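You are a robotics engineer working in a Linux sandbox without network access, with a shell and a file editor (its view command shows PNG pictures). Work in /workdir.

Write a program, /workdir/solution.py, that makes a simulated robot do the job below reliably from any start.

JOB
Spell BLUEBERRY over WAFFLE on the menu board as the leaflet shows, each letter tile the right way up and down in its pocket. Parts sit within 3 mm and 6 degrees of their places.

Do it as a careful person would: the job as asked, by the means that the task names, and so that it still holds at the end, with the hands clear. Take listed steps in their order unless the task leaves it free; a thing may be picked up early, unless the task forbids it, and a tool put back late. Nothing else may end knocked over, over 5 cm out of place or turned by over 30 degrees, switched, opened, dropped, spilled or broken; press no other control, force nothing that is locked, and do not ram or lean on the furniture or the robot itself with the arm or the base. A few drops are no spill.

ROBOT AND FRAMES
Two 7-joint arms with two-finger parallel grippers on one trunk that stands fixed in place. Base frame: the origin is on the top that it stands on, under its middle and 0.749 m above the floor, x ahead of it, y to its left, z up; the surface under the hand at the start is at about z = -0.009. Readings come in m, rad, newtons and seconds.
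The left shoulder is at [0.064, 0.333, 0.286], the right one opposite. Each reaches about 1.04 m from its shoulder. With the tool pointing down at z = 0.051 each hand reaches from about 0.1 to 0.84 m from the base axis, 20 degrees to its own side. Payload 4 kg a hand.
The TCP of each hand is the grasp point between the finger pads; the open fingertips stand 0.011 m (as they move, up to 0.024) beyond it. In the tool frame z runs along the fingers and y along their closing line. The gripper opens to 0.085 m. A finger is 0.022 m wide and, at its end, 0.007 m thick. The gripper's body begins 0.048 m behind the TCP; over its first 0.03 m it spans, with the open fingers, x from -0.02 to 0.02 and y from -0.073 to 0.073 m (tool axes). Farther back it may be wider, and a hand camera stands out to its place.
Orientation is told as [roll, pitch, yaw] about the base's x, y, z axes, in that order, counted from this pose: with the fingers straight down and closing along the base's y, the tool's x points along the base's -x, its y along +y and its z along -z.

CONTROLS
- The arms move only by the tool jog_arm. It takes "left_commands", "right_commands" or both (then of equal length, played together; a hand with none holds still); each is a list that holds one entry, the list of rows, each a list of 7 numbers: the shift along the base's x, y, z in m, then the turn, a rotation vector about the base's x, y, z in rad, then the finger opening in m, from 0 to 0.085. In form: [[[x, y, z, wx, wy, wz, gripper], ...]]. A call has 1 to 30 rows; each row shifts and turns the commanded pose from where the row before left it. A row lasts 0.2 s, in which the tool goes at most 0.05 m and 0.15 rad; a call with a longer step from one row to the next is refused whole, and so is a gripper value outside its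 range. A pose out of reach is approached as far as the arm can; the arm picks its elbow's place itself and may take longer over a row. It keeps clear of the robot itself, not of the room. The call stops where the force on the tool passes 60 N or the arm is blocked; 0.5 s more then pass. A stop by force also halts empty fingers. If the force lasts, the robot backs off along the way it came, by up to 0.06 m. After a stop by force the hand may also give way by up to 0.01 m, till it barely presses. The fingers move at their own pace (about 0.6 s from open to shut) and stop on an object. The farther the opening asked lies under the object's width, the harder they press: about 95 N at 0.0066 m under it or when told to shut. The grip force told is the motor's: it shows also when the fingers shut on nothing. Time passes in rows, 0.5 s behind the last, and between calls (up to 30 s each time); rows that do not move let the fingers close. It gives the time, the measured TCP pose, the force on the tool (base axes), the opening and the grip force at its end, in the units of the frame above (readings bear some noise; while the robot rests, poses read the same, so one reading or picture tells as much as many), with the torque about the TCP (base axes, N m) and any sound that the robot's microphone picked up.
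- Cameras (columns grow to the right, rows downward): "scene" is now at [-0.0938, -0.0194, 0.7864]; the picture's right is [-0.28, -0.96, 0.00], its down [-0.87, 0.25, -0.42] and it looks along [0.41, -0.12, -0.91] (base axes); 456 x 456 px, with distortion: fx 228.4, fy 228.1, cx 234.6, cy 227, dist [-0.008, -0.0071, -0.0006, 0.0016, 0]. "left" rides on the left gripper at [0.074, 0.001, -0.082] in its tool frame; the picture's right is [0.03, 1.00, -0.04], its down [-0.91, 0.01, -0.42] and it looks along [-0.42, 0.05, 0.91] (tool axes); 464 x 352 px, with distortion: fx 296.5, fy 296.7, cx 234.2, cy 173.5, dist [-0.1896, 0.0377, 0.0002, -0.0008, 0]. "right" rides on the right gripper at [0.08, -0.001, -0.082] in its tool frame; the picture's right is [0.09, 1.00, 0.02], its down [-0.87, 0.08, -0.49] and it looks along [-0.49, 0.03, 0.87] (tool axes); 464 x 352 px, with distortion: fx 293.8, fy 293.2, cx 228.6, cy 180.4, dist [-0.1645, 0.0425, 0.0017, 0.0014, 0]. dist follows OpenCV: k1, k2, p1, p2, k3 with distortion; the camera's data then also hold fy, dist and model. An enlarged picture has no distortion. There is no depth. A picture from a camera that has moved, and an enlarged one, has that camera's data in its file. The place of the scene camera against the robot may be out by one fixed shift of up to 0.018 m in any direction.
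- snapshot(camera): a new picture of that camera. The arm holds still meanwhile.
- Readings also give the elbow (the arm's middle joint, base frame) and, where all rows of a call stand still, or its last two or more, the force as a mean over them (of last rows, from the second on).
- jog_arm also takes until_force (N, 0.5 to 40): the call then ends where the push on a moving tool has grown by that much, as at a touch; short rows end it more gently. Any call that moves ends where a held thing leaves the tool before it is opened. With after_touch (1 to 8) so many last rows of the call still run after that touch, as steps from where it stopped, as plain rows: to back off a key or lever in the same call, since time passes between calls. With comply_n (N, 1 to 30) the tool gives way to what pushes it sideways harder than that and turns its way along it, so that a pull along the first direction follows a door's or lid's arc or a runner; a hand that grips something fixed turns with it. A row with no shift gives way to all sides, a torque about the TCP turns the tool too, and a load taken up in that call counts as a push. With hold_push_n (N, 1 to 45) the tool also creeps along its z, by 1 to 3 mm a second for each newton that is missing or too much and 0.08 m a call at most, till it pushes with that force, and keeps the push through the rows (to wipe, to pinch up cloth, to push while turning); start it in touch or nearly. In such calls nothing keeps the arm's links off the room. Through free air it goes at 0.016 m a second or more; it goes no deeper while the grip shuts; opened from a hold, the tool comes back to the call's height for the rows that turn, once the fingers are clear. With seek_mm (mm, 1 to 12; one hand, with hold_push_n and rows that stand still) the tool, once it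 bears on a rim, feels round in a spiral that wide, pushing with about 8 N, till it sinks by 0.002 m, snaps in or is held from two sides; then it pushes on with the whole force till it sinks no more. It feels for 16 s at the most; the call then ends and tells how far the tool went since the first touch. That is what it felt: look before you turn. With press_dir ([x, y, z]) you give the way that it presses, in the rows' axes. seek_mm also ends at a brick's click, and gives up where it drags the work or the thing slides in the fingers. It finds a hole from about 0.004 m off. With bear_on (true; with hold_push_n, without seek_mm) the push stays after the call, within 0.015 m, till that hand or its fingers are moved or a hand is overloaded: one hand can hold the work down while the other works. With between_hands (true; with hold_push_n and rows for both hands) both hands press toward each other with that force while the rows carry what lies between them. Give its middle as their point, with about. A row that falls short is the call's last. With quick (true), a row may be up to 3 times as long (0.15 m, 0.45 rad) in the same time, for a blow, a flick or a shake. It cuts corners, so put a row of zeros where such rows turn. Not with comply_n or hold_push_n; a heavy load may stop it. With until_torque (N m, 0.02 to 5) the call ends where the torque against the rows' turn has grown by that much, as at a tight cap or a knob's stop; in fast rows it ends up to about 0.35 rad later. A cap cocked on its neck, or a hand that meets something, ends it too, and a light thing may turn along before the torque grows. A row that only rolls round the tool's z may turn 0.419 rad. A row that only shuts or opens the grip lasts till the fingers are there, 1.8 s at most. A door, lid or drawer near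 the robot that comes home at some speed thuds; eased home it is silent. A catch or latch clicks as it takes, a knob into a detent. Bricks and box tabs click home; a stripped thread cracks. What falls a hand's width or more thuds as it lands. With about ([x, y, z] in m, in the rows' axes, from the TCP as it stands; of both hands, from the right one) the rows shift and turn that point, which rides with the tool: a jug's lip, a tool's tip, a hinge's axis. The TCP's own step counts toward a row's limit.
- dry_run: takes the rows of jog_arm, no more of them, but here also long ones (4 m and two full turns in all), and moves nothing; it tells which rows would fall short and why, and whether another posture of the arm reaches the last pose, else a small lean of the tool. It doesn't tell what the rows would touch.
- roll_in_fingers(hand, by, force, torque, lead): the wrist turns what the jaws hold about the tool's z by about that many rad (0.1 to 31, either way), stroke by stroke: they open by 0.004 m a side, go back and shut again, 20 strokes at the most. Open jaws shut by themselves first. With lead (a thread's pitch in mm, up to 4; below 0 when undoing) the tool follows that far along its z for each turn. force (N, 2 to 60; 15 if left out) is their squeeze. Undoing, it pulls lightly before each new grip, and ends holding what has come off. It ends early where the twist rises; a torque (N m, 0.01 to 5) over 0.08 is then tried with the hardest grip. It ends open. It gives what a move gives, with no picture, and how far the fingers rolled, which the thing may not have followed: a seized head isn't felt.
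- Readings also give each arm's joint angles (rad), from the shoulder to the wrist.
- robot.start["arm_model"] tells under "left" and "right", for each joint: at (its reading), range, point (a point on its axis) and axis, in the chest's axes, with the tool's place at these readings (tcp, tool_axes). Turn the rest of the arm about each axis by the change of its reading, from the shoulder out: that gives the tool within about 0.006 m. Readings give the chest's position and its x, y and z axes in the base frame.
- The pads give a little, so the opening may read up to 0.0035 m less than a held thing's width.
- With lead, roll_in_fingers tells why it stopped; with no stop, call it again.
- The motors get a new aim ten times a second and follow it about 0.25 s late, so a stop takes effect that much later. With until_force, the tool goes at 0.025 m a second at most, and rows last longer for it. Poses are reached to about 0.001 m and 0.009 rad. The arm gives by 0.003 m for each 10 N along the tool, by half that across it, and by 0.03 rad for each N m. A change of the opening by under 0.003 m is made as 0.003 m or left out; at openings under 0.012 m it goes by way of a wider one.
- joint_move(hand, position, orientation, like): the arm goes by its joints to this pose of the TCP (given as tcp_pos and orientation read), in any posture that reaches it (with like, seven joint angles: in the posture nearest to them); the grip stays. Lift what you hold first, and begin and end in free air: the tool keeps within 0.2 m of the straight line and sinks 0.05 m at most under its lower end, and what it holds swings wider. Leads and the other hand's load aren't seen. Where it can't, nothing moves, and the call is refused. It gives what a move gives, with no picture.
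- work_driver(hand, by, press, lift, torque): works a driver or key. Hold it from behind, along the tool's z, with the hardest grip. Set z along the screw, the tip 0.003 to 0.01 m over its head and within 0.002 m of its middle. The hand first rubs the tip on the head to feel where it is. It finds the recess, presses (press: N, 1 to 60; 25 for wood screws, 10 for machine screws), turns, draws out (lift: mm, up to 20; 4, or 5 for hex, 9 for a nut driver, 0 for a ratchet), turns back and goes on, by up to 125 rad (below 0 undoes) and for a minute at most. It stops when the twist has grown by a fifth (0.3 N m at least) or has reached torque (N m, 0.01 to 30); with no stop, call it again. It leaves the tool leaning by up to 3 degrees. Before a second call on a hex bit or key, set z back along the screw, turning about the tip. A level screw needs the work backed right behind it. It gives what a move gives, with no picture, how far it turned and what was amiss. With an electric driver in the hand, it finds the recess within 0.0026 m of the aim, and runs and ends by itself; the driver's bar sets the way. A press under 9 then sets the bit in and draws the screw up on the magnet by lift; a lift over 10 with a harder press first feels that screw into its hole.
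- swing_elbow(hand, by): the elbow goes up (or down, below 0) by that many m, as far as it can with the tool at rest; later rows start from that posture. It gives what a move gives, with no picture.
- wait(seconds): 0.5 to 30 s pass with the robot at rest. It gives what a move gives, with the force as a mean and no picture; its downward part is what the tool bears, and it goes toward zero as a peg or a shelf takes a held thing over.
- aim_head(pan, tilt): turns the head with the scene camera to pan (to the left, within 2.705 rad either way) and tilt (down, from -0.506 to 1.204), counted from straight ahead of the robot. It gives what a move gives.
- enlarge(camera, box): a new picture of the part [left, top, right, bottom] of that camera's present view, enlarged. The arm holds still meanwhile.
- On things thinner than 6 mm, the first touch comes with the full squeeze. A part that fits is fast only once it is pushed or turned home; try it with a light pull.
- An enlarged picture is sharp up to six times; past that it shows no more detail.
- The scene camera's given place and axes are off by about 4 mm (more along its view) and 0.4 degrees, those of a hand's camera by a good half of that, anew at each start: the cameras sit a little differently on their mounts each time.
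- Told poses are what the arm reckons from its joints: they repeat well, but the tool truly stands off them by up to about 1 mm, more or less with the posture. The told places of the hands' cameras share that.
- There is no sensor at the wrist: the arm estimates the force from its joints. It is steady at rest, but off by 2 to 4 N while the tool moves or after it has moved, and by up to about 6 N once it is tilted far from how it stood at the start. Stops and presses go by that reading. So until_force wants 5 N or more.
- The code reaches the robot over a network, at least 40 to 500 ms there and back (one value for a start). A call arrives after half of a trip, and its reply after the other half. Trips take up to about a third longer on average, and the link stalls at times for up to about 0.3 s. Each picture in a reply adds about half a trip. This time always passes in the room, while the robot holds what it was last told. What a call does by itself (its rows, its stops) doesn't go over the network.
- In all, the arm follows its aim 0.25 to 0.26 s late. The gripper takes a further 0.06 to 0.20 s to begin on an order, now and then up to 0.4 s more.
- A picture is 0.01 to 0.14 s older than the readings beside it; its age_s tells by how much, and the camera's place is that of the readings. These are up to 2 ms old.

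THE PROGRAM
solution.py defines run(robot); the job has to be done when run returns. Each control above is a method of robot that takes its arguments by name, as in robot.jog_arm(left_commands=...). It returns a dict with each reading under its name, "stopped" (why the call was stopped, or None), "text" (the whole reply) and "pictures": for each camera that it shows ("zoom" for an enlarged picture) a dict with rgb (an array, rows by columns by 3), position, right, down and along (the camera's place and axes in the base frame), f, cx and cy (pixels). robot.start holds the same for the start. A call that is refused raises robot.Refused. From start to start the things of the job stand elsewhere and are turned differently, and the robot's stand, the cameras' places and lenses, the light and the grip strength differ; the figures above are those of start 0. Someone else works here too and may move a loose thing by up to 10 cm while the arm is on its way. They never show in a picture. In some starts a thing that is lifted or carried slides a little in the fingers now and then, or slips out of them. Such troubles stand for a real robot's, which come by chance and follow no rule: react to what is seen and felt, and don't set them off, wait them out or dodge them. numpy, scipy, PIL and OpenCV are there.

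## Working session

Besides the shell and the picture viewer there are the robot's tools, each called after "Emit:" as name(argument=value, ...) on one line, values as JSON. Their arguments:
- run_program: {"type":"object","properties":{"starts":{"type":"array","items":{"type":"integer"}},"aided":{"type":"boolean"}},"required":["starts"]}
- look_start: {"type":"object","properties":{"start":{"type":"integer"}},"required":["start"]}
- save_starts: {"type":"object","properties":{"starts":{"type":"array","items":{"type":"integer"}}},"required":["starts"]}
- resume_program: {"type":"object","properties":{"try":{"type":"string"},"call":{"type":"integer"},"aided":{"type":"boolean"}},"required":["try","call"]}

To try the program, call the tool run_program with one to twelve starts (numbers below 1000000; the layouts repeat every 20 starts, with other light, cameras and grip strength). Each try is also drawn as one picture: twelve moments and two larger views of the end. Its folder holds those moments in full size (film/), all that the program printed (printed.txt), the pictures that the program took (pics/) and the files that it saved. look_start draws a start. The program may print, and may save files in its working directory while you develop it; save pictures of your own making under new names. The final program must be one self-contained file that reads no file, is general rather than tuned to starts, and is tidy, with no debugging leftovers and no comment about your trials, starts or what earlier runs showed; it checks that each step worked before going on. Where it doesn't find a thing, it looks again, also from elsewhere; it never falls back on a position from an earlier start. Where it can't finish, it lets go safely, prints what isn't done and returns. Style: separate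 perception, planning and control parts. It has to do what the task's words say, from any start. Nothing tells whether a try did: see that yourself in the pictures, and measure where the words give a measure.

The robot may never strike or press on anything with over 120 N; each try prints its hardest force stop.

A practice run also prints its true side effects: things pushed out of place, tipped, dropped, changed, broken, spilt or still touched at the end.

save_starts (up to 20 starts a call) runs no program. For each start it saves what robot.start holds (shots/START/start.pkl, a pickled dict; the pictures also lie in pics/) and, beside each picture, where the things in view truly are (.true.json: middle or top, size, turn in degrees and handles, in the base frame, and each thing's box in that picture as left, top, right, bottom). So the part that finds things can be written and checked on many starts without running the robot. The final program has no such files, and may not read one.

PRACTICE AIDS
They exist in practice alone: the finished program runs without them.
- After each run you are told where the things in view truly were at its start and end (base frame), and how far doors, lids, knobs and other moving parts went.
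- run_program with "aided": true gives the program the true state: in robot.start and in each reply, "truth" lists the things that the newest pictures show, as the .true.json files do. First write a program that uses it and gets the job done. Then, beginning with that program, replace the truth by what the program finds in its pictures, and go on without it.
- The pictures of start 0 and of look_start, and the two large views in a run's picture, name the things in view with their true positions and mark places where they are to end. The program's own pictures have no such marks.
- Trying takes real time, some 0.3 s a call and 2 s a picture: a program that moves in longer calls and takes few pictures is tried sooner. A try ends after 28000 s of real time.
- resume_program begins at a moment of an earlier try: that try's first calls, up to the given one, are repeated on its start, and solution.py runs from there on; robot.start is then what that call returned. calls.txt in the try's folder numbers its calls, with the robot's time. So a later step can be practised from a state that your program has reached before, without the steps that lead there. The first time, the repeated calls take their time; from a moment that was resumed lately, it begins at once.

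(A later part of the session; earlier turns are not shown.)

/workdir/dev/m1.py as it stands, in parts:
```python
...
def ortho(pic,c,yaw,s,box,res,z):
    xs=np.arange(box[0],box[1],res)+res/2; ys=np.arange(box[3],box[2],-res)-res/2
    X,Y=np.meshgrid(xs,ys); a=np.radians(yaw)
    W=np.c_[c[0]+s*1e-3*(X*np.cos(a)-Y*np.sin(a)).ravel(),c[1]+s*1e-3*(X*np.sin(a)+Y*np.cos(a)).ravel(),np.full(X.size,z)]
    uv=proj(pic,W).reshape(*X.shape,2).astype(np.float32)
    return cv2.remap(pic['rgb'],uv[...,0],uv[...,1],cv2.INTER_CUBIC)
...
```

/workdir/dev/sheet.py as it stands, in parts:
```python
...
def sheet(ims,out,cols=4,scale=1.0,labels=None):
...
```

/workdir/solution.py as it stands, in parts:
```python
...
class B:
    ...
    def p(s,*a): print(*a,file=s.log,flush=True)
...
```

View /workdir/my/a.png

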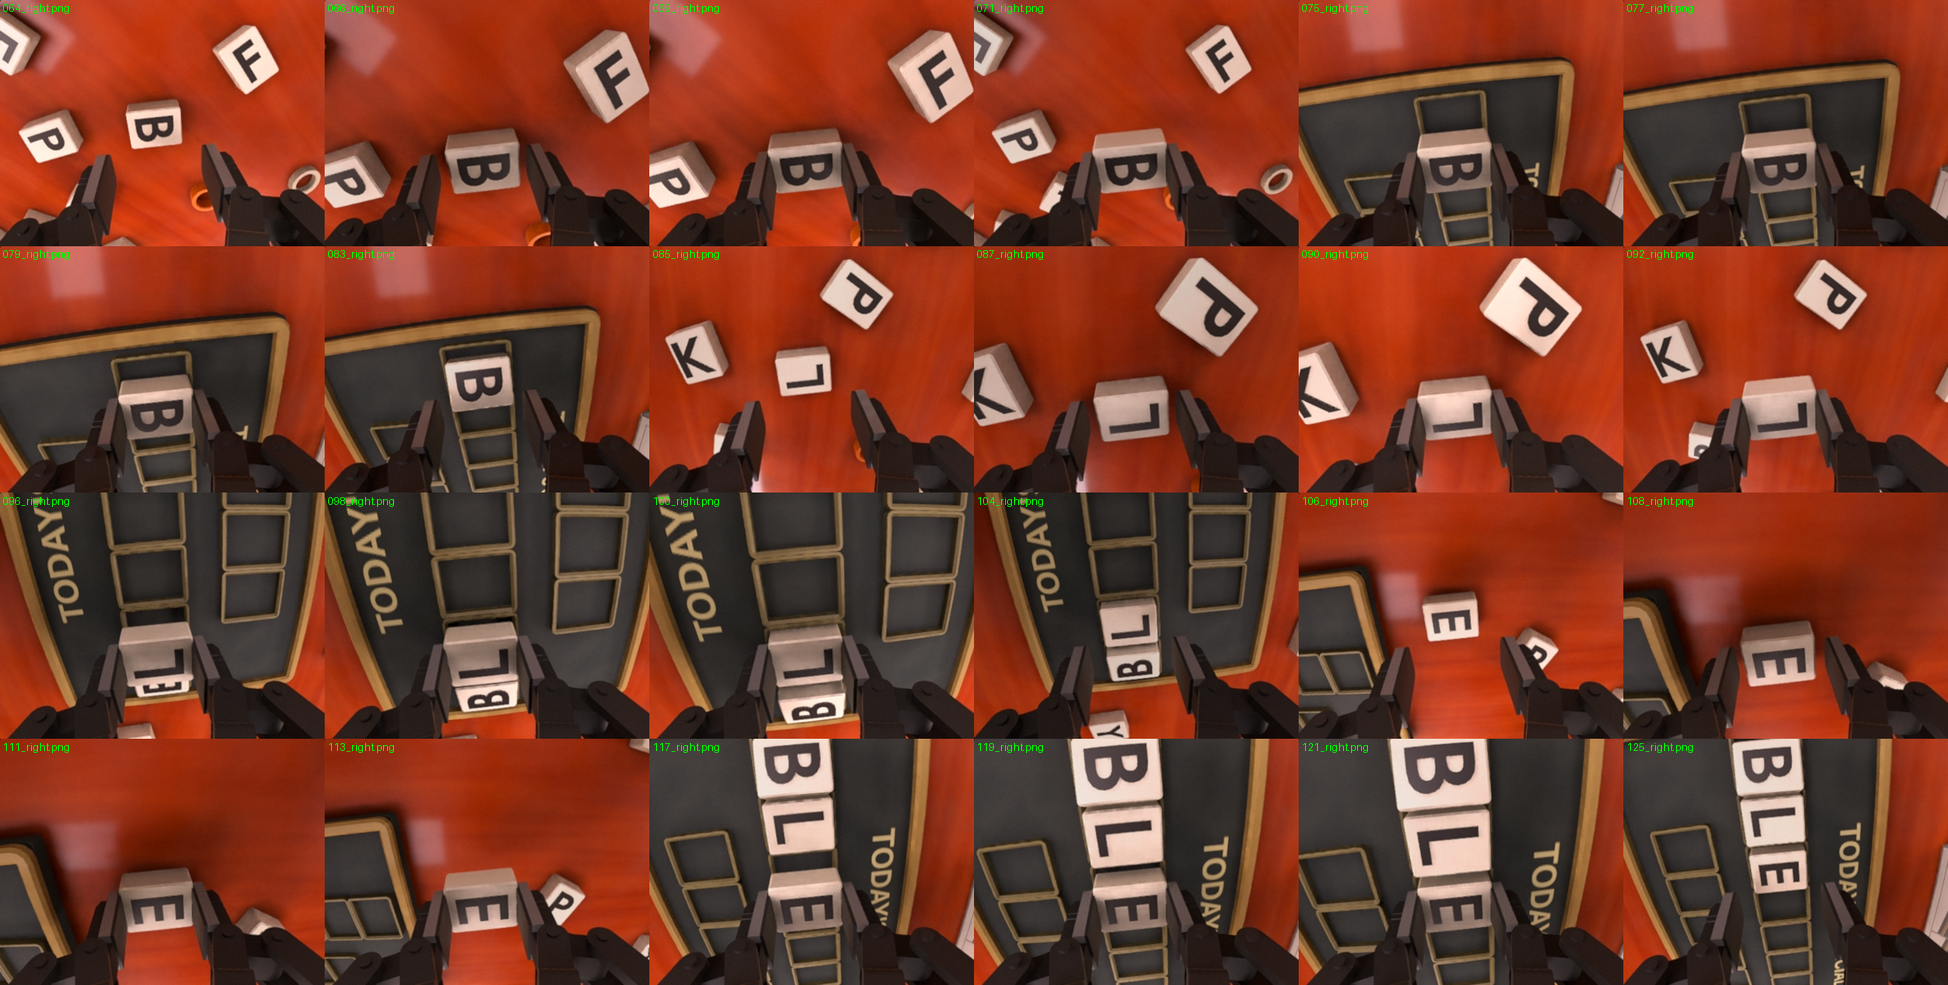

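```bash
cd /workdir && cat > dev/m4.py <<'EOF'
import sys; sys.path.insert(0,'dev')
from m1 import *
np.set_printoptions(suppress=True,linewidth=200)
b,pics,_=pickle.load(open('my/boardfit.pkl','rb'))
box=(-110,110,60,90); acc=0;w=0
for k in (3,4,5,13,14,15):
    im=ortho(pics[k],b[:2]*1e-3,b[3],b[4],box,.05,b[2]*1e-3)[...,1].astype(np.float32); m=cv2.erode((im>0).astype(np.uint8),np.ones((61,61)),borderValue=1)
    if m.sum()<1000: continue
    lo,hi=np.percentile(im[m>0],[30,96]); acc=acc+(im-lo)/(hi-lo)*m; w=w+m
g=cv2.GaussianBlur(acc/np.maximum(w,1),(0,0),2); m=(g>.5).astype(np.uint8); vis=np.dstack([np.clip(g*200,0,255).astype(np.uint8)]*3).copy()
segs=[]
for c in cv2.findContours(m,cv2.RETR_CCOMP,cv2.CHAIN_APPROX_NONE)[0]:
    ap=cv2.approxPolyDP(c,9,True)[:,0]; c=c[:,0]; ix=[int(np.argmin(np.abs(c-a).sum(1))) for a in ap]
    for a,e in zip(ix,ix[1:]+ix[:1]):
        seg=np.roll(c,-a,0)[:(e-a)%len(c)].astype(float)
        if len(seg)<125: continue
        seg=seg[16:-16]; mu=seg.mean(0); U=np.linalg.svd(seg-mu,full_matrices=False)[2]
        if np.std((seg-mu)@U[1])>1.0: continue
        ends=mu+((seg[[0,-1]]-mu)@U[0])[:,None]*U[0]; cv2.arrowedLine(vis,*[tuple(map(int,q)) for q in ends],(255,0,0),5)
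        segs.append(np.c_[(ends[:,0]+.5)*.05+box[0],box[3]-(ends[:,1]+.5)*.05].ravel())
segs=sorted(segs,key=lambda s:s[0]+s[2]); pickle.dump(segs,open('my/text.pkl','wb')); print(len(segs)); print([tuple(s.round(1).tolist()) for s in segs])
sheet([vis],'my/a.png',1,.35)
for k,v in pickle.load(open('my/glyphs.pkl','rb')).items():
    al=np.vstack(v); c=(al.min(0)+al.max(0))/2
    print(k,' | '.join(' '.join('%.1f,%.1f'%tuple(q) for q in p-c) for p in v))
for i in range(0,20,3):
    d=pickle.load(open(f'shots/{i}/start.pkl','rb')); print(d['pictures']['scene']['position'],d['head pan, tilt'],d['left_tcp_pos'],d['right_tcp_pos'],[d['pictures'][c]['f'] for c in d['pictures']],d['left_joint angles'],d['right_joint angles'])
EOF
python3 dev/m4.py
```

```text
32
[(-100.7, 80.4, -100.7, 69.5), (-93.7, 85.0, -104.5, 85.0), (-96.6, 69.2, -96.6, 80.4), (-71.9, 83.9, -71.9, 69.5), (-70.9, 68.2, -65.0, 68.2), (-67.9, 72.7, -67.9, 80.2), (-63.7, 84.9, -70.6, 85.0), (-50.5, 83.9, -55.8, 69.4), (-40.7, 71.7, -45.0, 83.4), (-40.6, 84.0, -35.9, 76.3), (-35.4, 74.7, -35.4, 69.3), (-31.2, 69.5, -31.3, 74.5), (-30.8, 76.1, -26.9, 82.7), (-15.2, 75.9, -10.5, 74.7), (7.3, 76.0, 12.1, 74.8), (19.8, 83.7, 19.8, 70.0), (27.4, 84.9, 20.8, 84.9), (35.7, 83.9, 35.7, 69.6), (47.2, 84.9, 36.9, 84.9), (38.6, 68.2, 48.4, 68.3), (46.9, 78.3, 40.9, 78.3), (40.9, 75.2, 47.3, 75.2), (41.3, 81.8, 47.7, 81.8), (48.4, 71.4, 41.0, 71.4), (68.4, 83.3, 68.4, 69.8), (72.4, 69.9, 72.3, 83.2), (79.9, 83.9, 74.6, 69.5), (89.8, 70.7, 85.2, 83.5), (92.1, 83.7, 92.0, 69.5), (95.9, 72.5, 95.9, 83.3), (93.0, 68.2, 103.3, 68.2), (103.3, 71.4, 96.9, 71.3)]
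Y 6.8,14.3 0.1,5.5 -0.9,6.6 -6.7,14.3 -12.9,14.2 -2.5,0.5 -2.5,-14.3 2.5,-14.3 2.5,0.6 12.9,14.2
T -12.1,9.3 -2.7,9.2 -2.7,-14.3 2.7,-14.3 2.7,9.0 3.3,9.2 12.1,9.3 12.1,14.3 -12.1,14.3
L -8.8,-14.4 8.8,-14.4 8.8,-9.3 -3.5,-9.2 -3.4,14.4 -8.7,14.4
W -6.2,-14.5 -5.2,-14.6 -0.6,4.2 0.2,6.0 5.0,-14.5 6.0,-14.7 13.0,14.5 9.7,14.5 6.2,-0.0 5.4,-2.6 1.3,14.6 -1.4,14.6 -5.0,-0.3 -5.8,-2.5 -9.8,14.6 -13.0,14.7
A -13.1,-14.3 -7.8,-14.3 -4.7,-6.4 -0.6,-6.3 4.6,-6.4 7.9,-14.3 13.1,-14.3 1.6,14.3 -2.0,14.3 | 0.6,3.4 2.6,-1.5 -2.8,-1.4 -0.3,5.2
B -10.1,-14.3 1.1,-14.1 4.4,-13.6 7.8,-11.7 9.5,-9.1 10.1,-6.2 9.5,-3.5 8.1,-1.2 5.0,1.1 6.5,2.7 7.4,4.5 7.7,6.7 7.1,9.5 5.5,11.9 2.6,13.7 -1.5,14.3 -10.1,14.3 | -0.7,-2.3 1.6,-2.6 3.2,-3.4 4.2,-4.5 4.5,-6.3 3.8,-8.1 2.2,-9.0 -0.1,-9.3 -4.7,-9.4 -4.7,-2.3 | -2.1,9.3 0.1,8.9 1.2,8.3 2.0,7.2 2.0,5.0 1.4,3.7 -0.6,2.9 -4.7,2.6 -4.7,9.2
F -8.0,14.3 -8.0,-14.3 -2.5,-14.3 -2.6,-1.8 8.0,-1.7 8.0,3.3 -2.4,3.4 -2.6,4.4 -2.6,9.3 8.0,9.3 8.0,14.3
P -0.1,14.3 -9.2,14.3 -9.2,-14.3 -4.0,-14.3 -4.0,-2.8 3.3,-2.1 6.7,-0.2 8.7,2.6 9.2,5.8 8.7,9.0 7.0,11.8 4.0,13.7 | -0.6,9.3 2.2,8.9 3.5,7.3 3.8,5.9 3.4,3.9 1.4,2.5 -4.0,2.3 -4.0,9.2
R -11.5,-14.3 -5.9,-14.3 -5.9,-2.7 -4.9,-2.4 -3.0,-3.1 -0.7,-5.4 5.1,-14.2 11.6,-14.3 4.3,-3.3 2.2,-0.9 4.6,1.4 5.6,3.6 5.9,5.7 5.3,9.2 3.4,11.8 -0.0,13.7 -4.5,14.3 -11.6,14.2 | -2.1,9.3 -0.3,8.2 0.2,6.2 -0.0,4.8 -0.7,3.6 -2.2,2.7 -5.9,2.3 -5.9,9.6
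K -12.8,-14.3 -7.3,-14.2 -7.4,-1.9 5.3,-14.2 12.8,-14.2 -2.7,0.8 9.7,14.2 2.9,14.2 -7.4,3.1 -7.4,14.3 -12.8,14.3
U 7.0,14.5 7.0,-2.8 6.7,-5.3 5.8,-7.1 4.4,-8.2 2.3,-9.1 -0.2,-9.4 -2.2,-9.2 -4.5,-8.3 -6.2,-6.9 -6.9,-4.6 -6.9,14.5 -12.4,14.5 -12.4,-3.0 -11.4,-8.1 -8.6,-11.7 -4.1,-14.1 -0.1,-14.5 5.3,-13.7 9.3,-11.3 11.7,-7.6 12.4,-2.9 12.4,14.5
E -8.7,-14.2 8.7,-14.2 8.5,-9.4 -3.3,-9.4 -3.2,-2.3 7.8,-2.3 7.9,2.5 -3.2,2.5 -3.3,9.4 8.3,9.4 8.2,14.2 -8.6,14.2
[-0.0938 -0.0194  0.7864] [-0.284, 1.133] [0.4496, 0.3052, 0.2565] [0.447, -0.1084, 0.2872] [228.4, 293.8, 296.5] [0.922, 0.41, 1.204, 1.77, -0.403, 1.243, -2.747] [0.126, 0.408, -0.583, 1.482, 0.227, 1.319, 2.416]
[-0.0845 -0.0037  0.7921] [-0.049, 1.054] [0.4293, 0.1649, 0.2548] [0.4329, -0.1539, 0.2758] [246.8, 317.0, 339.4] [-0.089, 0.36, -0.689, 1.684, 0.244, 1.185, 2.478] [-0.021, 0.344, -0.63, 1.616, 0.211, 1.25, 2.496]
[-0.0922  0.0157  0.787 ] [0.227, 1.126] [0.4957, 0.3757, 0.2715] [0.4556, -0.062, 0.2466] [225.8, 281.9, 333.1] [0.588, 0.475, 1.059, 1.585, -0.422, 1.333, -2.615] [0.349, 0.482, -0.38, 1.464, 0.183, 1.23, 2.389]
[-0.0862 -0.0025  0.7905] [-0.035, 1.077] [0.4856, 0.3972, 0.2566] [0.4571, -0.0484, 0.2596] [223.7, 307.8, 299.4] [0.536, 0.464, 1.035, 1.641, -0.414, 1.276, -2.566] [0.4, 0.487, -0.344, 1.405, 0.166, 1.279, 2.388]
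[-0.0886 -0.0079  0.7888] [-0.112, 1.1] [0.3765, 0.006, 0.2397] [0.5111, -0.5153, 0.2729] [239.2, 312.8, 353.8] [0.709, 0.407, -0.124, 1.573, 0.054, 1.166, 2.297] [0.051, 0.508, 0.724, 1.403, -0.335, 1.353, -2.461]
[-0.0943  0.0306  0.7894] [0.436, 1.093] [0.4163, 0.5741, 0.3226] [0.3712, 0.0633, 0.3187] [250.1, 307.8, 317.1] [-0.29, 0.304, 0.438, 1.468, -0.129, 1.398, -2.409] [0.909, 0.466, 0.014, 1.213, -0.005, 1.464, 2.246]
[-0.1012 -0.0221  0.782 ] [-0.36, 1.201] [0.4519, 0.0854, 0.2877] [0.4783, -0.387, 0.2824] [225.5, 326.7, 318.0] [0.291, 0.415, -0.401, 1.429, 0.166, 1.328, 2.442] [0.623, 0.445, 1.133, 1.609, -0.41, 1.353, -2.578]
```

View /workdir/my/a.png

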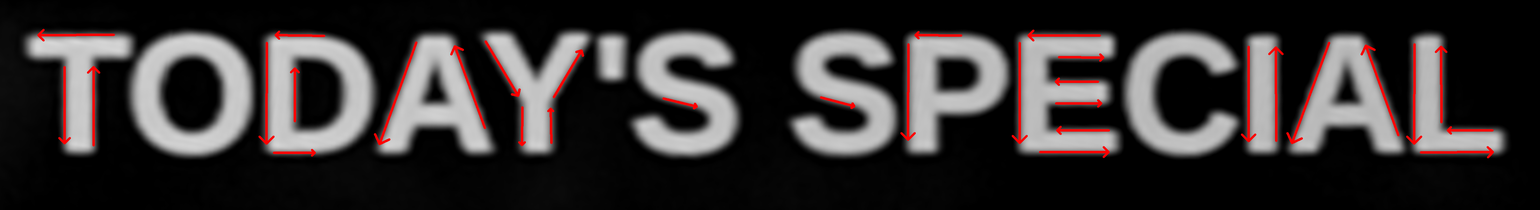

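```bash
cd /workdir && mkdir -p src && cat > src/10_head.py <<'EOF'
"""Spell BLUEBERRY over WAFFLE with letter tiles on the menu board.

Parts, in this order:
  shapes      what the tiles, the board and the leaflet look like
  geometry    poses and solids
  perception  pictures -> poses of things, and a map that keeps them
  planning    map -> grasps, routes and viewpoints that are clear and in reach
  control     moving the arms, and the job itself, step by checked step

Poses are 4 x 4 matrices in the base frame; lengths are in m unless marked MM.
"""
import itertools
from collections import Counter, namedtuple
from functools import lru_cache

import cv2
import numpy as np
from scipy.ndimage import gaussian_filter1d
from scipy.optimize import least_squares
from scipy.spatial.transform import Rotation

# =============================================================================
# Shapes
# =============================================================================
# Nominal sizes. The whole set is some percent larger or smaller; that scale is
# measured. In a thing's own frame x runs along the writing, y up the letters
# and z out of the face.

MM = 0.001
WORDS = ("BLUEBERRY", "WAFFLE")
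SPELLING = "".join(WORDS)  # also the leaflet's order of work

TILE = np.array([32, 40, 18]) * MM  # origin: middle of the lettered face
TILE_MIDDLE = np.array([0, 0, -TILE[2] / 2])

BOARD = np.array([380, 210, 22]) * MM  # origin: middle of the slate's surface
SLATE_HEIGHT = 16 * MM
FRAME_WIDTH = 8 * MM
RIM_HEIGHT = 6 * MM
RIM_OUTER = np.array([19.5, 23.5]) * MM  # half sizes
RIM_INNER = np.array([16.4, 20.4]) * MM
RIM_CHAMFER = np.array([1.25, 1.45]) * MM  # wide, deep
POCKETS = np.array([
    [(i - (len(word) - 1) / 2) * 2 * RIM_OUTER[0], row, 0]
    for word, row in zip(WORDS, (18 * MM, -52 * MM)) for i in range(len(word))])

# Letter outlines in mm, ink to the left of the line; "|" begins a hole.
# K, P and T are known only so that they are not taken for other letters.
GLYPHS = {
    "A": "-13.1,-14.3 -7.85,-14.3 -4.65,-6.4 4.65,-6.4 7.85,-14.3 13.1,-14.3 1.8,14.3 -1.8,14.3"
         "| 2.7,-1.45 -2.7,-1.45 0,5.4",
    "B": "-10.1,-14.3 0,-14.3 4.4,-13.6 7.8,-11.7 9.5,-9.1 10.1,-6.2 9.5,-3.5 8.1,-1.2 5,1.1"
         " 6.5,2.7 7.4,4.5 7.7,6.7 7.1,9.5 5.5,11.9 2.6,13.7 -1.5,14.3 -10.1,14.3"
         "| -0.7,-2.3 1.6,-2.6 3.2,-3.4 4.2,-4.5 4.5,-6.3 3.8,-8.1 2.2,-9 -0.1,-9.3 -4.7,-9.3"
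         " -4.7,-2.3"
         "| -2.1,9.3 0.1,8.9 1.2,8.3 2,7.2 2,5 1.4,3.7 -0.6,2.9 -4.7,2.6 -4.7,9.3",
    "E": "-8.7,-14.3 8.7,-14.3 8.7,-9.35 -3.3,-9.35 -3.3,-2.35 7.9,-2.35 7.9,2.6 -3.3,2.6"
         " -3.3,9.35 8.3,9.35 8.3,14.3 -8.7,14.3",
    "F": "-8,14.3 -8,-14.3 -2.6,-14.3 -2.6,-1.7 8,-1.7 8,3.3 -2.6,3.3 -2.6,9.3 8,9.3 8,14.3",
    "K": "-12.85,-14.3 -7.45,-14.3 -7.45,-1.9 5.4,-14.3 12.85,-14.3 -2.7,0.8 9.8,14.3 3,14.3"
         " -7.45,3.1 -7.45,14.3 -12.85,14.3",
    "L": "-8.7,-14.3 8.7,-14.3 8.7,-9.3 -3.35,-9.3 -3.35,14.3 -8.7,14.3",
    "P": "-0.1,14.3 -9.25,14.3 -9.25,-14.3 -3.9,-14.3 -3.9,-2.7 -0.1,-2.7 3.3,-2.1 6.7,-0.2"
         " 8.7,2.6 9.25,5.8 8.7,9 7,11.8 4,13.7"
         "| -0.6,9.3 2.2,8.9 3.5,7.3 3.8,5.9 3.4,3.9 1.4,2.5 -3.9,2.3 -3.9,9.3",
    "R": "-11.5,-14.3 -6,-14.3 -6,-2.5 -4.9,-2.5 -3,-3.1 -0.7,-5.4 5.2,-14.3 11.5,-14.3 4.3,-3.3"
         " 2.2,-0.9 4.6,1.4 5.6,3.6 5.9,5.7 5.3,9.2 3.4,11.8 0,13.7 -4.5,14.3 -11.5,14.3"
         "| -2.1,9.3 -0.3,8.2 0.2,6.2 0,4.8 -0.7,3.6 -2.2,2.7 -6,2.4 -6,9.4",
    "T": "-12.1,9.3 -2.7,9.3 -2.7,-14.3 2.7,-14.3 2.7,9.3 12.1,9.3 12.1,14.3 -12.1,14.3",
    "U": "7,14.5 7,-2.8 6.7,-5.3 5.8,-7.1 4.4,-8.3 2.3,-9.1 0,-9.4 -2.3,-9.1 -4.4,-8.3 -5.8,-7.1"
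         " -6.7,-5.3 -7,-2.8 -7,14.5 -12.4,14.5 -12.4,-3 -11.6,-7.8 -9,-11.5 -4.7,-13.9 0,-14.5"
         " 4.7,-13.9 9,-11.5 11.6,-7.8 12.4,-3 12.4,14.5",
    "W": "-6.1,-14.55 -5.1,-14.55 0,6.5 5.1,-14.55 6.1,-14.55 13,14.55 9.75,14.55 5.55,-2.7"
         " 1.35,14.55 -1.35,14.55 -5.55,-2.7 -9.75,14.55 -13,14.55",
    "Y": "6.75,14.3 0,5.45 -6.75,14.3 -12.9,14.3 -2.5,0.55 -2.5,-14.3 2.5,-14.3 2.5,0.55 12.9,14.3",
}

# Straight edges of the board's heading in mm, paint to the left of the line.
HEADING = (
    "-100.7,80.4 -100.7,69.5 | -93.7,85 -104.5,85 | -96.6,69.2 -96.6,80.4 | -71.9,83.9 -71.9,69.5"
    "| -70.9,68.2 -65,68.2 | -67.9,72.7 -67.9,80.2 | -63.7,84.9 -70.6,84.9 | -50.5,83.9 -55.8,69.4"
    "| -40.7,71.7 -45,83.4 | -40.6,84 -35.9,76.3 | -35.4,74.7 -35.4,69.3 | -31.3,69.5 -31.3,74.5"
    "| -30.8,76.1 -26.9,82.7 | 19.8,83.7 19.8,70 | 27.4,84.9 20.8,84.9 | 35.7,83.9 35.7,69.6"
    "| 47.2,84.9 36.9,84.9 | 38.6,68.2 48.4,68.2 | 68.4,83.3 68.4,69.8 | 72.4,69.9 72.4,83.2"
    "| 79.9,83.9 74.6,69.5 | 89.8,70.7 85.2,83.5 | 92,83.7 92,69.5 | 95.9,72.5 95.9,83.3"
    "| 93,68.2 103.3,68.2 | 103.3,71.4 96.9,71.4")


def outlines(text):
    """The lines of a GLYPHS entry or of HEADING as arrays of (x, y) in m."""
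    return [np.array([point.split(",") for point in line.split()], float) * MM
            for line in text.split("|")]


EOF
cat > src/20_geometry.py <<'EOF'
# =============================================================================
# Geometry
# =============================================================================

UP = np.array([0.0, 0.0, 1.0])
TOOL_DOWN = np.diag([-1.0, 1.0, -1.0])
SIDES = ("left", "right")


def unit(v):
    return v / np.maximum(np.linalg.norm(v, axis=-1, keepdims=True), 1e-12)


def wrap(angle):
    return (angle + np.pi) % (2 * np.pi) - np.pi


def bearing(angle):
    return np.array([np.cos(angle), np.sin(angle), 0.0])


def turn(rotvec):
    return Rotation.from_rotvec(rotvec).as_matrix()


def frame(position=(0, 0, 0), axes=np.eye(3)):
    pose = np.eye(4)
    pose[:3, :3], pose[:3, 3] = axes, position
    return pose


def flat(x, y, z, yaw):
    return frame((x, y, z), turn(UP * yaw))


def inverse(pose):
    return frame(-pose[:3, 3] @ pose[:3, :3], pose[:3, :3].T)


def apply(pose, points):
    return np.asarray(points) @ pose[:3, :3].T + pose[:3, 3]


def shifted(pose, by):
    return frame(pose[:3, 3] + by, pose[:3, :3])


def at_height(pose, z):
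    return shifted(pose, UP * (z - pose[2, 3]))


def yaw_of(pose):
    return np.arctan2(pose[1, 0] - pose[0, 1], pose[0, 0] + pose[1, 1])


def tilt_of(pose):
    return np.arccos(np.clip(pose[2, 2], -1, 1))


def step_between(a, b):
    """Shift and rotation vector, in base axes, that lead from pose a to pose b."""
    return b[:3, 3] - a[:3, 3], Rotation.from_matrix(b[:3, :3] @ a[:3, :3].T).as_rotvec()


def near(a, b, distance, angle):
    shift, rotvec = step_between(a, b)
    return np.linalg.norm(shift) < distance and np.linalg.norm(rotvec) < angle


def corners(half):
    return np.array(list(itertools.product((-1, 1), repeat=3))) * half


class Box(namedtuple("Box", "pose half")):
    def distance(self, points):
        over = np.abs(apply(inverse(self.pose), points)) - self.half
        return np.linalg.norm(np.maximum(over, 0), axis=-1) + np.minimum(over.max(axis=-1), 0)

    def corners(self):
        return apply(self.pose, corners(self.half))


class Capsule(namedtuple("Capsule", "start end radius")):
    def distance(self, points):
        axis = self.end - self.start
        along = np.clip((points - self.start) @ axis / (axis @ axis), 0, 1)
        return np.linalg.norm(points - self.start - along[..., None] * axis, axis=-1) - self.radius


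EOF
cat > dev/spy.py <<'EOF'


# ---- development wrapper (not part of the final program)
import pickle as _pk, time as _tm, sys as _sys, traceback as _tb
class _Spy:
    def __init__(s,robot):
        s._r=robot; s.start=robot.start; s.Refused=robot.Refused; s._log=open('log.txt','w'); s._f=open('calls.pkl','wb'); s._n=0
        s._dump('start',{},robot.start)
    def _dump(s,name,k,r):
        r=dict(r); r['pictures']={c:{**p,'rgb':cv2.imencode('.png',p['rgb'])[1]} for c,p in r.get('pictures',{}).items()}
        _pk.dump((s._n,name,k,r),s._f); s._f.flush()
    def write(s,t): s._log.write(t); s._log.flush()
    def flush(s): pass
    def __getattr__(s,name):
        def call(**k):
            s._n+=1
            try: r=getattr(s._r,name)(**k)
            except Exception as e:
                s.write('  #%d %s REFUSED %s\n'%(s._n,name,e)); raise
            s._dump(name,k,r)
            ex=[l[:170] for l in r['text'].split('\n') if not l.startswith(('time:','left_','right_','chest','head','truth')) and 'joints allow' not in l and 'times; it has' not in l]
            hs=[h for h in('left','right') if h+'_commands' in k or k.get('hand')==h]
            o=' '.join('%s n%d %s %s q%s F%s w%s/%s'%(h[0],len(k.get(h+'_commands',[[]])[0]),r[h+'_tcp_pos'],r[h+'_orientation'],np.round(r[h+'_joint angles'],1).tolist(),r[h+'_ft_force'],r[h+'_grip_width'],r[h+'_finger_force']) for h in hs if h+'_tcp_pos' in r).replace(', ',',')
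            s.write('  #%d %s t%s %s %s %s\n'%(s._n,name,r.get('time',''),{a:b for a,b in k.items() if 'commands' not in a} or '',o,ex or ''))
            return r
        return call
_run=run
def note(*a):
    _SPY.write('. '+' '.join(str(np.round(x,4).tolist()) if isinstance(x,(np.ndarray,float)) else str(x) for x in a)+'\n')
_print=print
def print(*a):
    note('PRINT',*a); _print(*a)
def run(robot):
    global _SPY
    _SPY=_Spy(robot); t=_tm.process_time()
    try: _run(_SPY)
    except Exception:
        _SPY.write(_tb.format_exc()); raise
    note('cpu',_tm.process_time()-t)
EOF
cat > dev/collect.py <<'EOF'
def tool_pose(r,h): return frame(r[h+'_tcp_pos'],Rotation.from_euler('xyz',r[h+'_orientation']).as_matrix()@TOOL_DOWN)
def proj(pic,P):
    P=np.atleast_2d(P)-pic['position']; z=P@pic['along']; x=P@pic['right']/z; y=P@pic['down']/z
    return np.c_[pic['f']*x+pic['cx'],pic['f']*y+pic['cy']]
def run(robot):
    S={'r':robot.start}
    def go(h,rad,head,z,roll,tilt=0):
        r=S['r']; T=tool_pose(r,h); b=np.array([.06,.33 if h=='left' else -.33,0]); d=T[:3,3]-b; h0=np.arctan2(d[1],d[0])
        q7=r[h+'_joint angles'][6]*(-1 if h=='left' else 1); y0=r[h+'_orientation'][2]; r0=q7+wrap(y0-h0-np.pi-q7); t0=r[h+'_orientation'][1]
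        A=np.array([np.hypot(*d[:2]),h0,d[2],r0,t0]); Bq=np.array([rad or A[0],h0 if head is None else head,z,r0 if roll is None else roll,tilt])
        for n in range(1,200):
            P=[frame(b+bearing(v[1])*v[0]+UP*v[2],turn(UP*(v[1]+np.pi+v[3]))@turn([0,v[4],0])@TOOL_DOWN) for v in np.linspace(A,Bq,n+1)]; P[0]=T
            rows=np.array([np.r_[np.concatenate(step_between(a,c)),.085] for a,c in zip(P,P[1:])])
            if np.linalg.norm(rows[:,:3],axis=1).max()<.045 and np.linalg.norm(rows[:,3:6],axis=1).max()<.145: break
        rows=rows.tolist()+[[0]*6+[.085]]
        for i in range(0,len(rows),30): S['r']=robot.jog_arm(**{h+'_commands':[rows[i:i+30]]})
    def zoom(P):
        uv=proj(pic,P); c=(uv.min(0)+uv.max(0))/2; hh=min((uv.max(0)-uv.min(0)).max()/2,227); c=np.clip(c,hh,455-hh)
        return robot.enlarge(camera='scene',box=[int(v) for v in(*(c-hh),*(c+hh))])
    for h in SIDES: go(h,None,None,.36,None)
    for h,sg in zip(SIDES,(1,-1)): go(h,.33,sg*np.pi/2,.38,0)
    pic=robot.snapshot(camera='scene')['pictures']['scene']
    t=[t for t in robot.start['truth'] if t['name']=='menu board'][0]; c=np.array(t['centre'])
    zoom(c+corners([.13,.23,0]))
    zoom(np.r_[c+[.14,0,0]+corners([.03,.33,0]),c+[.33,0,.28]+corners([0,.33,0])])
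    zoom(c+[.27,0,.15]+corners([.03,.1,0]))
    for dx in(-.18,.16):
        for dy in(-.38,.38): zoom(c+[dx,dy,0]+corners([.2,.22,0]))
    for h,sg in zip(SIDES,(1,-1)):
        b=np.array([.06,.33*sg,0]); d=c+[0,sg*.33,0]-b; head=np.arctan2(d[1],d[0]); rad=np.clip(np.hypot(*d[:2]),.33,.5)
        go(h,rad+.1,head,.34,0); robot.snapshot(camera=h)
        go(h,.3,head,.34,0,.2); robot.snapshot(camera=h)
        for roll,z,tilt in((-2.4,.2,0),(-.8,.2,0),(.8,.2,0),(2.4,.2,0),(2.4,.1,.35),(.8,.1,.35),(-.8,.1,.35),(-2.4,.1,.35),(-1.57,.08,0),(1.57,.08,0)):
            go(h,rad,head,z,roll,tilt); robot.snapshot(camera=h)
        go(h,None,None,.36,None); go(h,.33,sg*np.pi/2,.38,0)
EOF
cat src/10_head.py src/20_geometry.py dev/collect.py dev/spy.py > solution.py; df -h /workdir | tail -1
```

```text
/dev/vda        252G  1.5G   80G   2% /
```

Emit:
run_program(starts=[2,19,15], aided=true)

```text
start 2: the program ran to its end; ended at 134 s after 67 calls; force stops 0; side effects: none; picture: runs/008_start2/film.png
truly, at the start (base frame, m): menu board middle [0.204, 0.531, 0.001], turned -84.0 degrees; letter b tile middle [0.197, 0.766, -0.001], turned 58.0 degrees; letter l tile middle [0.289, 0.267, -0.001], turned 110.0 degrees; letter u tile middle [0.24, 0.843, -0.001], turned -129.0 degrees; letter e tile middle [0.075, 0.809, -0.001], turned 103.0 degrees; letter b tile middle [0.214, 0.192, -0.001], turned 108.0 degrees; letter e tile middle [-0.016, 0.66, -0.001], turned -166.0 degrees; letter r tile middle [0.356, 0.031, -0.001], turned -6.0 degrees; letter r tile middle [-0.019, 0.84, -0.001], turned -93.0 degrees; letter y tile middle [0.034, 0.17, -0.001], turned 149.0 degrees; letter w tile middle [0.372, 0.195, -0.001], turned 16.0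 degrees; letter a tile middle [-0.007, 0.57, -0.001], turned 121.0 degrees; letter f tile middle [0.115, 0.245, -0.001], turned 166.0 degrees; letter f tile middle [0.275, 0.765, -0.001], turned -124.0 degrees; letter l tile middle [0.198, 0.087, -0.001], turned -121.0 degrees; letter e tile middle [0.378, 0.766, -0.001], turned -47.0 degrees
truly, at the end (base frame, m): menu board middle [0.204, 0.531, 0.001], turned -84.0 degrees; letter b tile middle [0.197, 0.766, -0.001], turned 58.0 degrees; letter l tile middle [0.289, 0.267, -0.001], turned 110.0 degrees; letter u tile middle [0.24, 0.843, -0.001], turned -129.0 degrees; letter e tile middle [0.075, 0.809, -0.001], turned 103.0 degrees; letter b tile middle [0.214, 0.192, -0.001], turned 108.0 degrees; letter e tile middle [-0.016, 0.66, -0.001], turned -166.0 degrees; letter r tile middle [0.356, 0.031, -0.001], turned -6.0 degrees; letter r tile middle [-0.019, 0.84, -0.001], turned -93.0 degrees; letter y tile middle [0.034, 0.17, -0.001], turned 149.0 degrees; letter w tile middle [0.372, 0.195, -0.001], turned 16.0 degrees; letter a tile middle [-0.007, 0.57, -0.001], turned 121.0 degrees; letter f tile middle [0.115, 0.245, -0.001], turned 166.0 degrees; letter f tile middle [0.275, 0.765, -0.001], turned -124.0 degrees; letter l tile middle [0.198, 0.087, -0.001], turned -121.0 degrees; letter e tile middle [0.378, 0.766, -0.001], turned -47.0 degrees

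start 19: the program ran to its end; ended at 122 s after 65 calls; force stops 0; side effects: none; picture: runs/008_start19/film.png
truly, at the start (base frame, m): menu board middle [0.223, -0.165, 0.01], turned -84.0 degrees; letter b tile middle [0.332, 0.083, 0.008], turned 44.0 degrees; letter u tile middle [0.123, 0.052, 0.008], turned -59.0 degrees; letter e tile middle [0.392, -0.562, 0.008], turned 35.0 degrees; letter b tile middle [0.441, 0.141, 0.008], turned 1.0 degrees; letter e tile middle [0.38, 0.222, 0.008], turned -137.0 degrees; letter r tile middle [0.172, 0.168, 0.008], turned 92.0 degrees; letter r tile middle [0.332, -0.494, 0.008], turned 94.0 degrees; letter y tile middle [0.411, -0.473, 0.008], turned -156.0 degrees; letter w tile middle [0.518, -0.557, 0.008], turned -102.0 degrees; letter a tile middle [0.252, 0.135, 0.008], turned 120.0 degrees; letter f tile middle [0.219, 0.25, 0.008], turned 100.0 degrees; letter l tile middle [0.385, 0.162, 0.008], turned 80.0 degrees; letter e tile middle [0.354, -0.366, 0.008], turned -157.0 degrees; leaflet middle [0.503, -0.168, 0.129], turned -91.0 degrees; orange flavor ring middle [0.358, -0.615, 0.005], turned -65.0 degrees
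truly, at the end (base frame, m): menu board middle [0.223, -0.165, 0.01], turned -84.0 degrees; letter b tile middle [0.332, 0.083, 0.008], turned 44.0 degrees; letter l tile middle [0.263, -0.555, 0.008], turned 107.0 degrees; letter u tile middle [0.123, 0.052, 0.008], turned -59.0 degrees; letter e tile middle [0.392, -0.562, 0.008], turned 35.0 degrees; letter b tile middle [0.441, 0.141, 0.008], turned 1.0 degrees; letter e tile middle [0.38, 0.222, 0.008], turned -137.0 degrees; letter r tile middle [0.172, 0.168, 0.008], turned 92.0 degrees; letter r tile middle [0.332, -0.494, 0.008], turned 94.0 degrees; letter y tile middle [0.411, -0.473, 0.008], turned -156.0 degrees; letter w tile middle [0.518, -0.557, 0.008], turned -102.0 degrees; letter a tile middle [0.252, 0.135, 0.008], turned 120.0 degrees; letter f tile middle [0.219, 0.25, 0.008], turned 100.0 degrees; letter f tile middle [0.132, -0.431, 0.008], turned 92.0 degrees; letter l tile middle [0.385, 0.162, 0.008], turned 80.0 degrees; letter e tile middle [0.354, -0.366, 0.008], turned -157.0 degrees

start 15: the program ran to its end; ended at 112 s after 65 calls; force stops 0; side effects: none; picture: runs/008_start15/film.png
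truly, at the start (base frame, m): menu board middle [0.293, 0.231, 0.006], turned -87.0 degrees; letter b tile middle [0.243, 0.521, 0.004], turned -9.0 degrees; letter l tile middle [0.16, -0.154, 0.004], turned 156.0 degrees; letter e tile middle [0.011, 0.439, 0.004], turned -166.0 degrees; letter b tile middle [0.38, -0.193, 0.004], turned 76.0 degrees; letter e tile middle [0.23, 0.599, 0.004], turned 127.0 degrees; letter r tile middle [0.393, -0.107, 0.004], turned 19.0 degrees; letter y tile middle [0.303, -0.162, 0.004], turned 171.0 degrees; letter w tile middle [0.339, 0.567, 0.004], turned -173.0 degrees; letter a tile middle [0.337, 0.487, 0.004], turned 122.0 degrees; letter f tile middle [0.195, -0.027, 0.004], turned 60.0 degrees; letter l tile middle [0.519, -0.002, 0.004], turned 25.0 degrees; letter e tile middle [0.432, -0.037, 0.004], turned -160.0 degrees; letter p tile middle [0.301, -0.045, 0.004], turned -105.0 degrees; letter t tile middle [0.298, 0.683, 0.004], turned -118.0 degrees; leaflet middle [0.543, 0.272, 0.129], turned -89.0 degrees
truly, at the end (base frame, m): menu board middle [0.293, 0.231, 0.006], turned -87.0 degrees; letter b tile middle [0.243, 0.521, 0.004], turned -9.0 degrees; letter l tile middle [0.16, -0.154, 0.004], turned 156.0 degrees; letter e tile middle [0.011, 0.439, 0.004], turned -166.0 degrees; letter b tile middle [0.38, -0.193, 0.004], turned 76.0 degrees; letter e tile middle [0.23, 0.599, 0.004], turned 127.0 degrees; letter r tile middle [0.393, -0.107, 0.004], turned 19.0 degrees; letter y tile middle [0.303, -0.162, 0.004], turned 171.0 degrees; letter w tile middle [0.339, 0.567, 0.004], turned -173.0 degrees; letter a tile middle [0.337, 0.487, 0.004], turned 122.0 degrees; letter f tile middle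 [0.195, -0.027, 0.004], turned 60.0 degrees; letter f tile middle [0.122, 0.492, 0.004], turned -164.0 degrees; letter l tile middle [0.519, -0.002, 0.004], turned 25.0 degrees; letter e tile middle [0.432, -0.037, 0.004], turned -160.0 degrees; splash plate middle [0.252, -0.653, 0.009], turned -86.0 degrees; plate rest middle [0.252, -0.653, 0.0], turned -86.0 degrees
```

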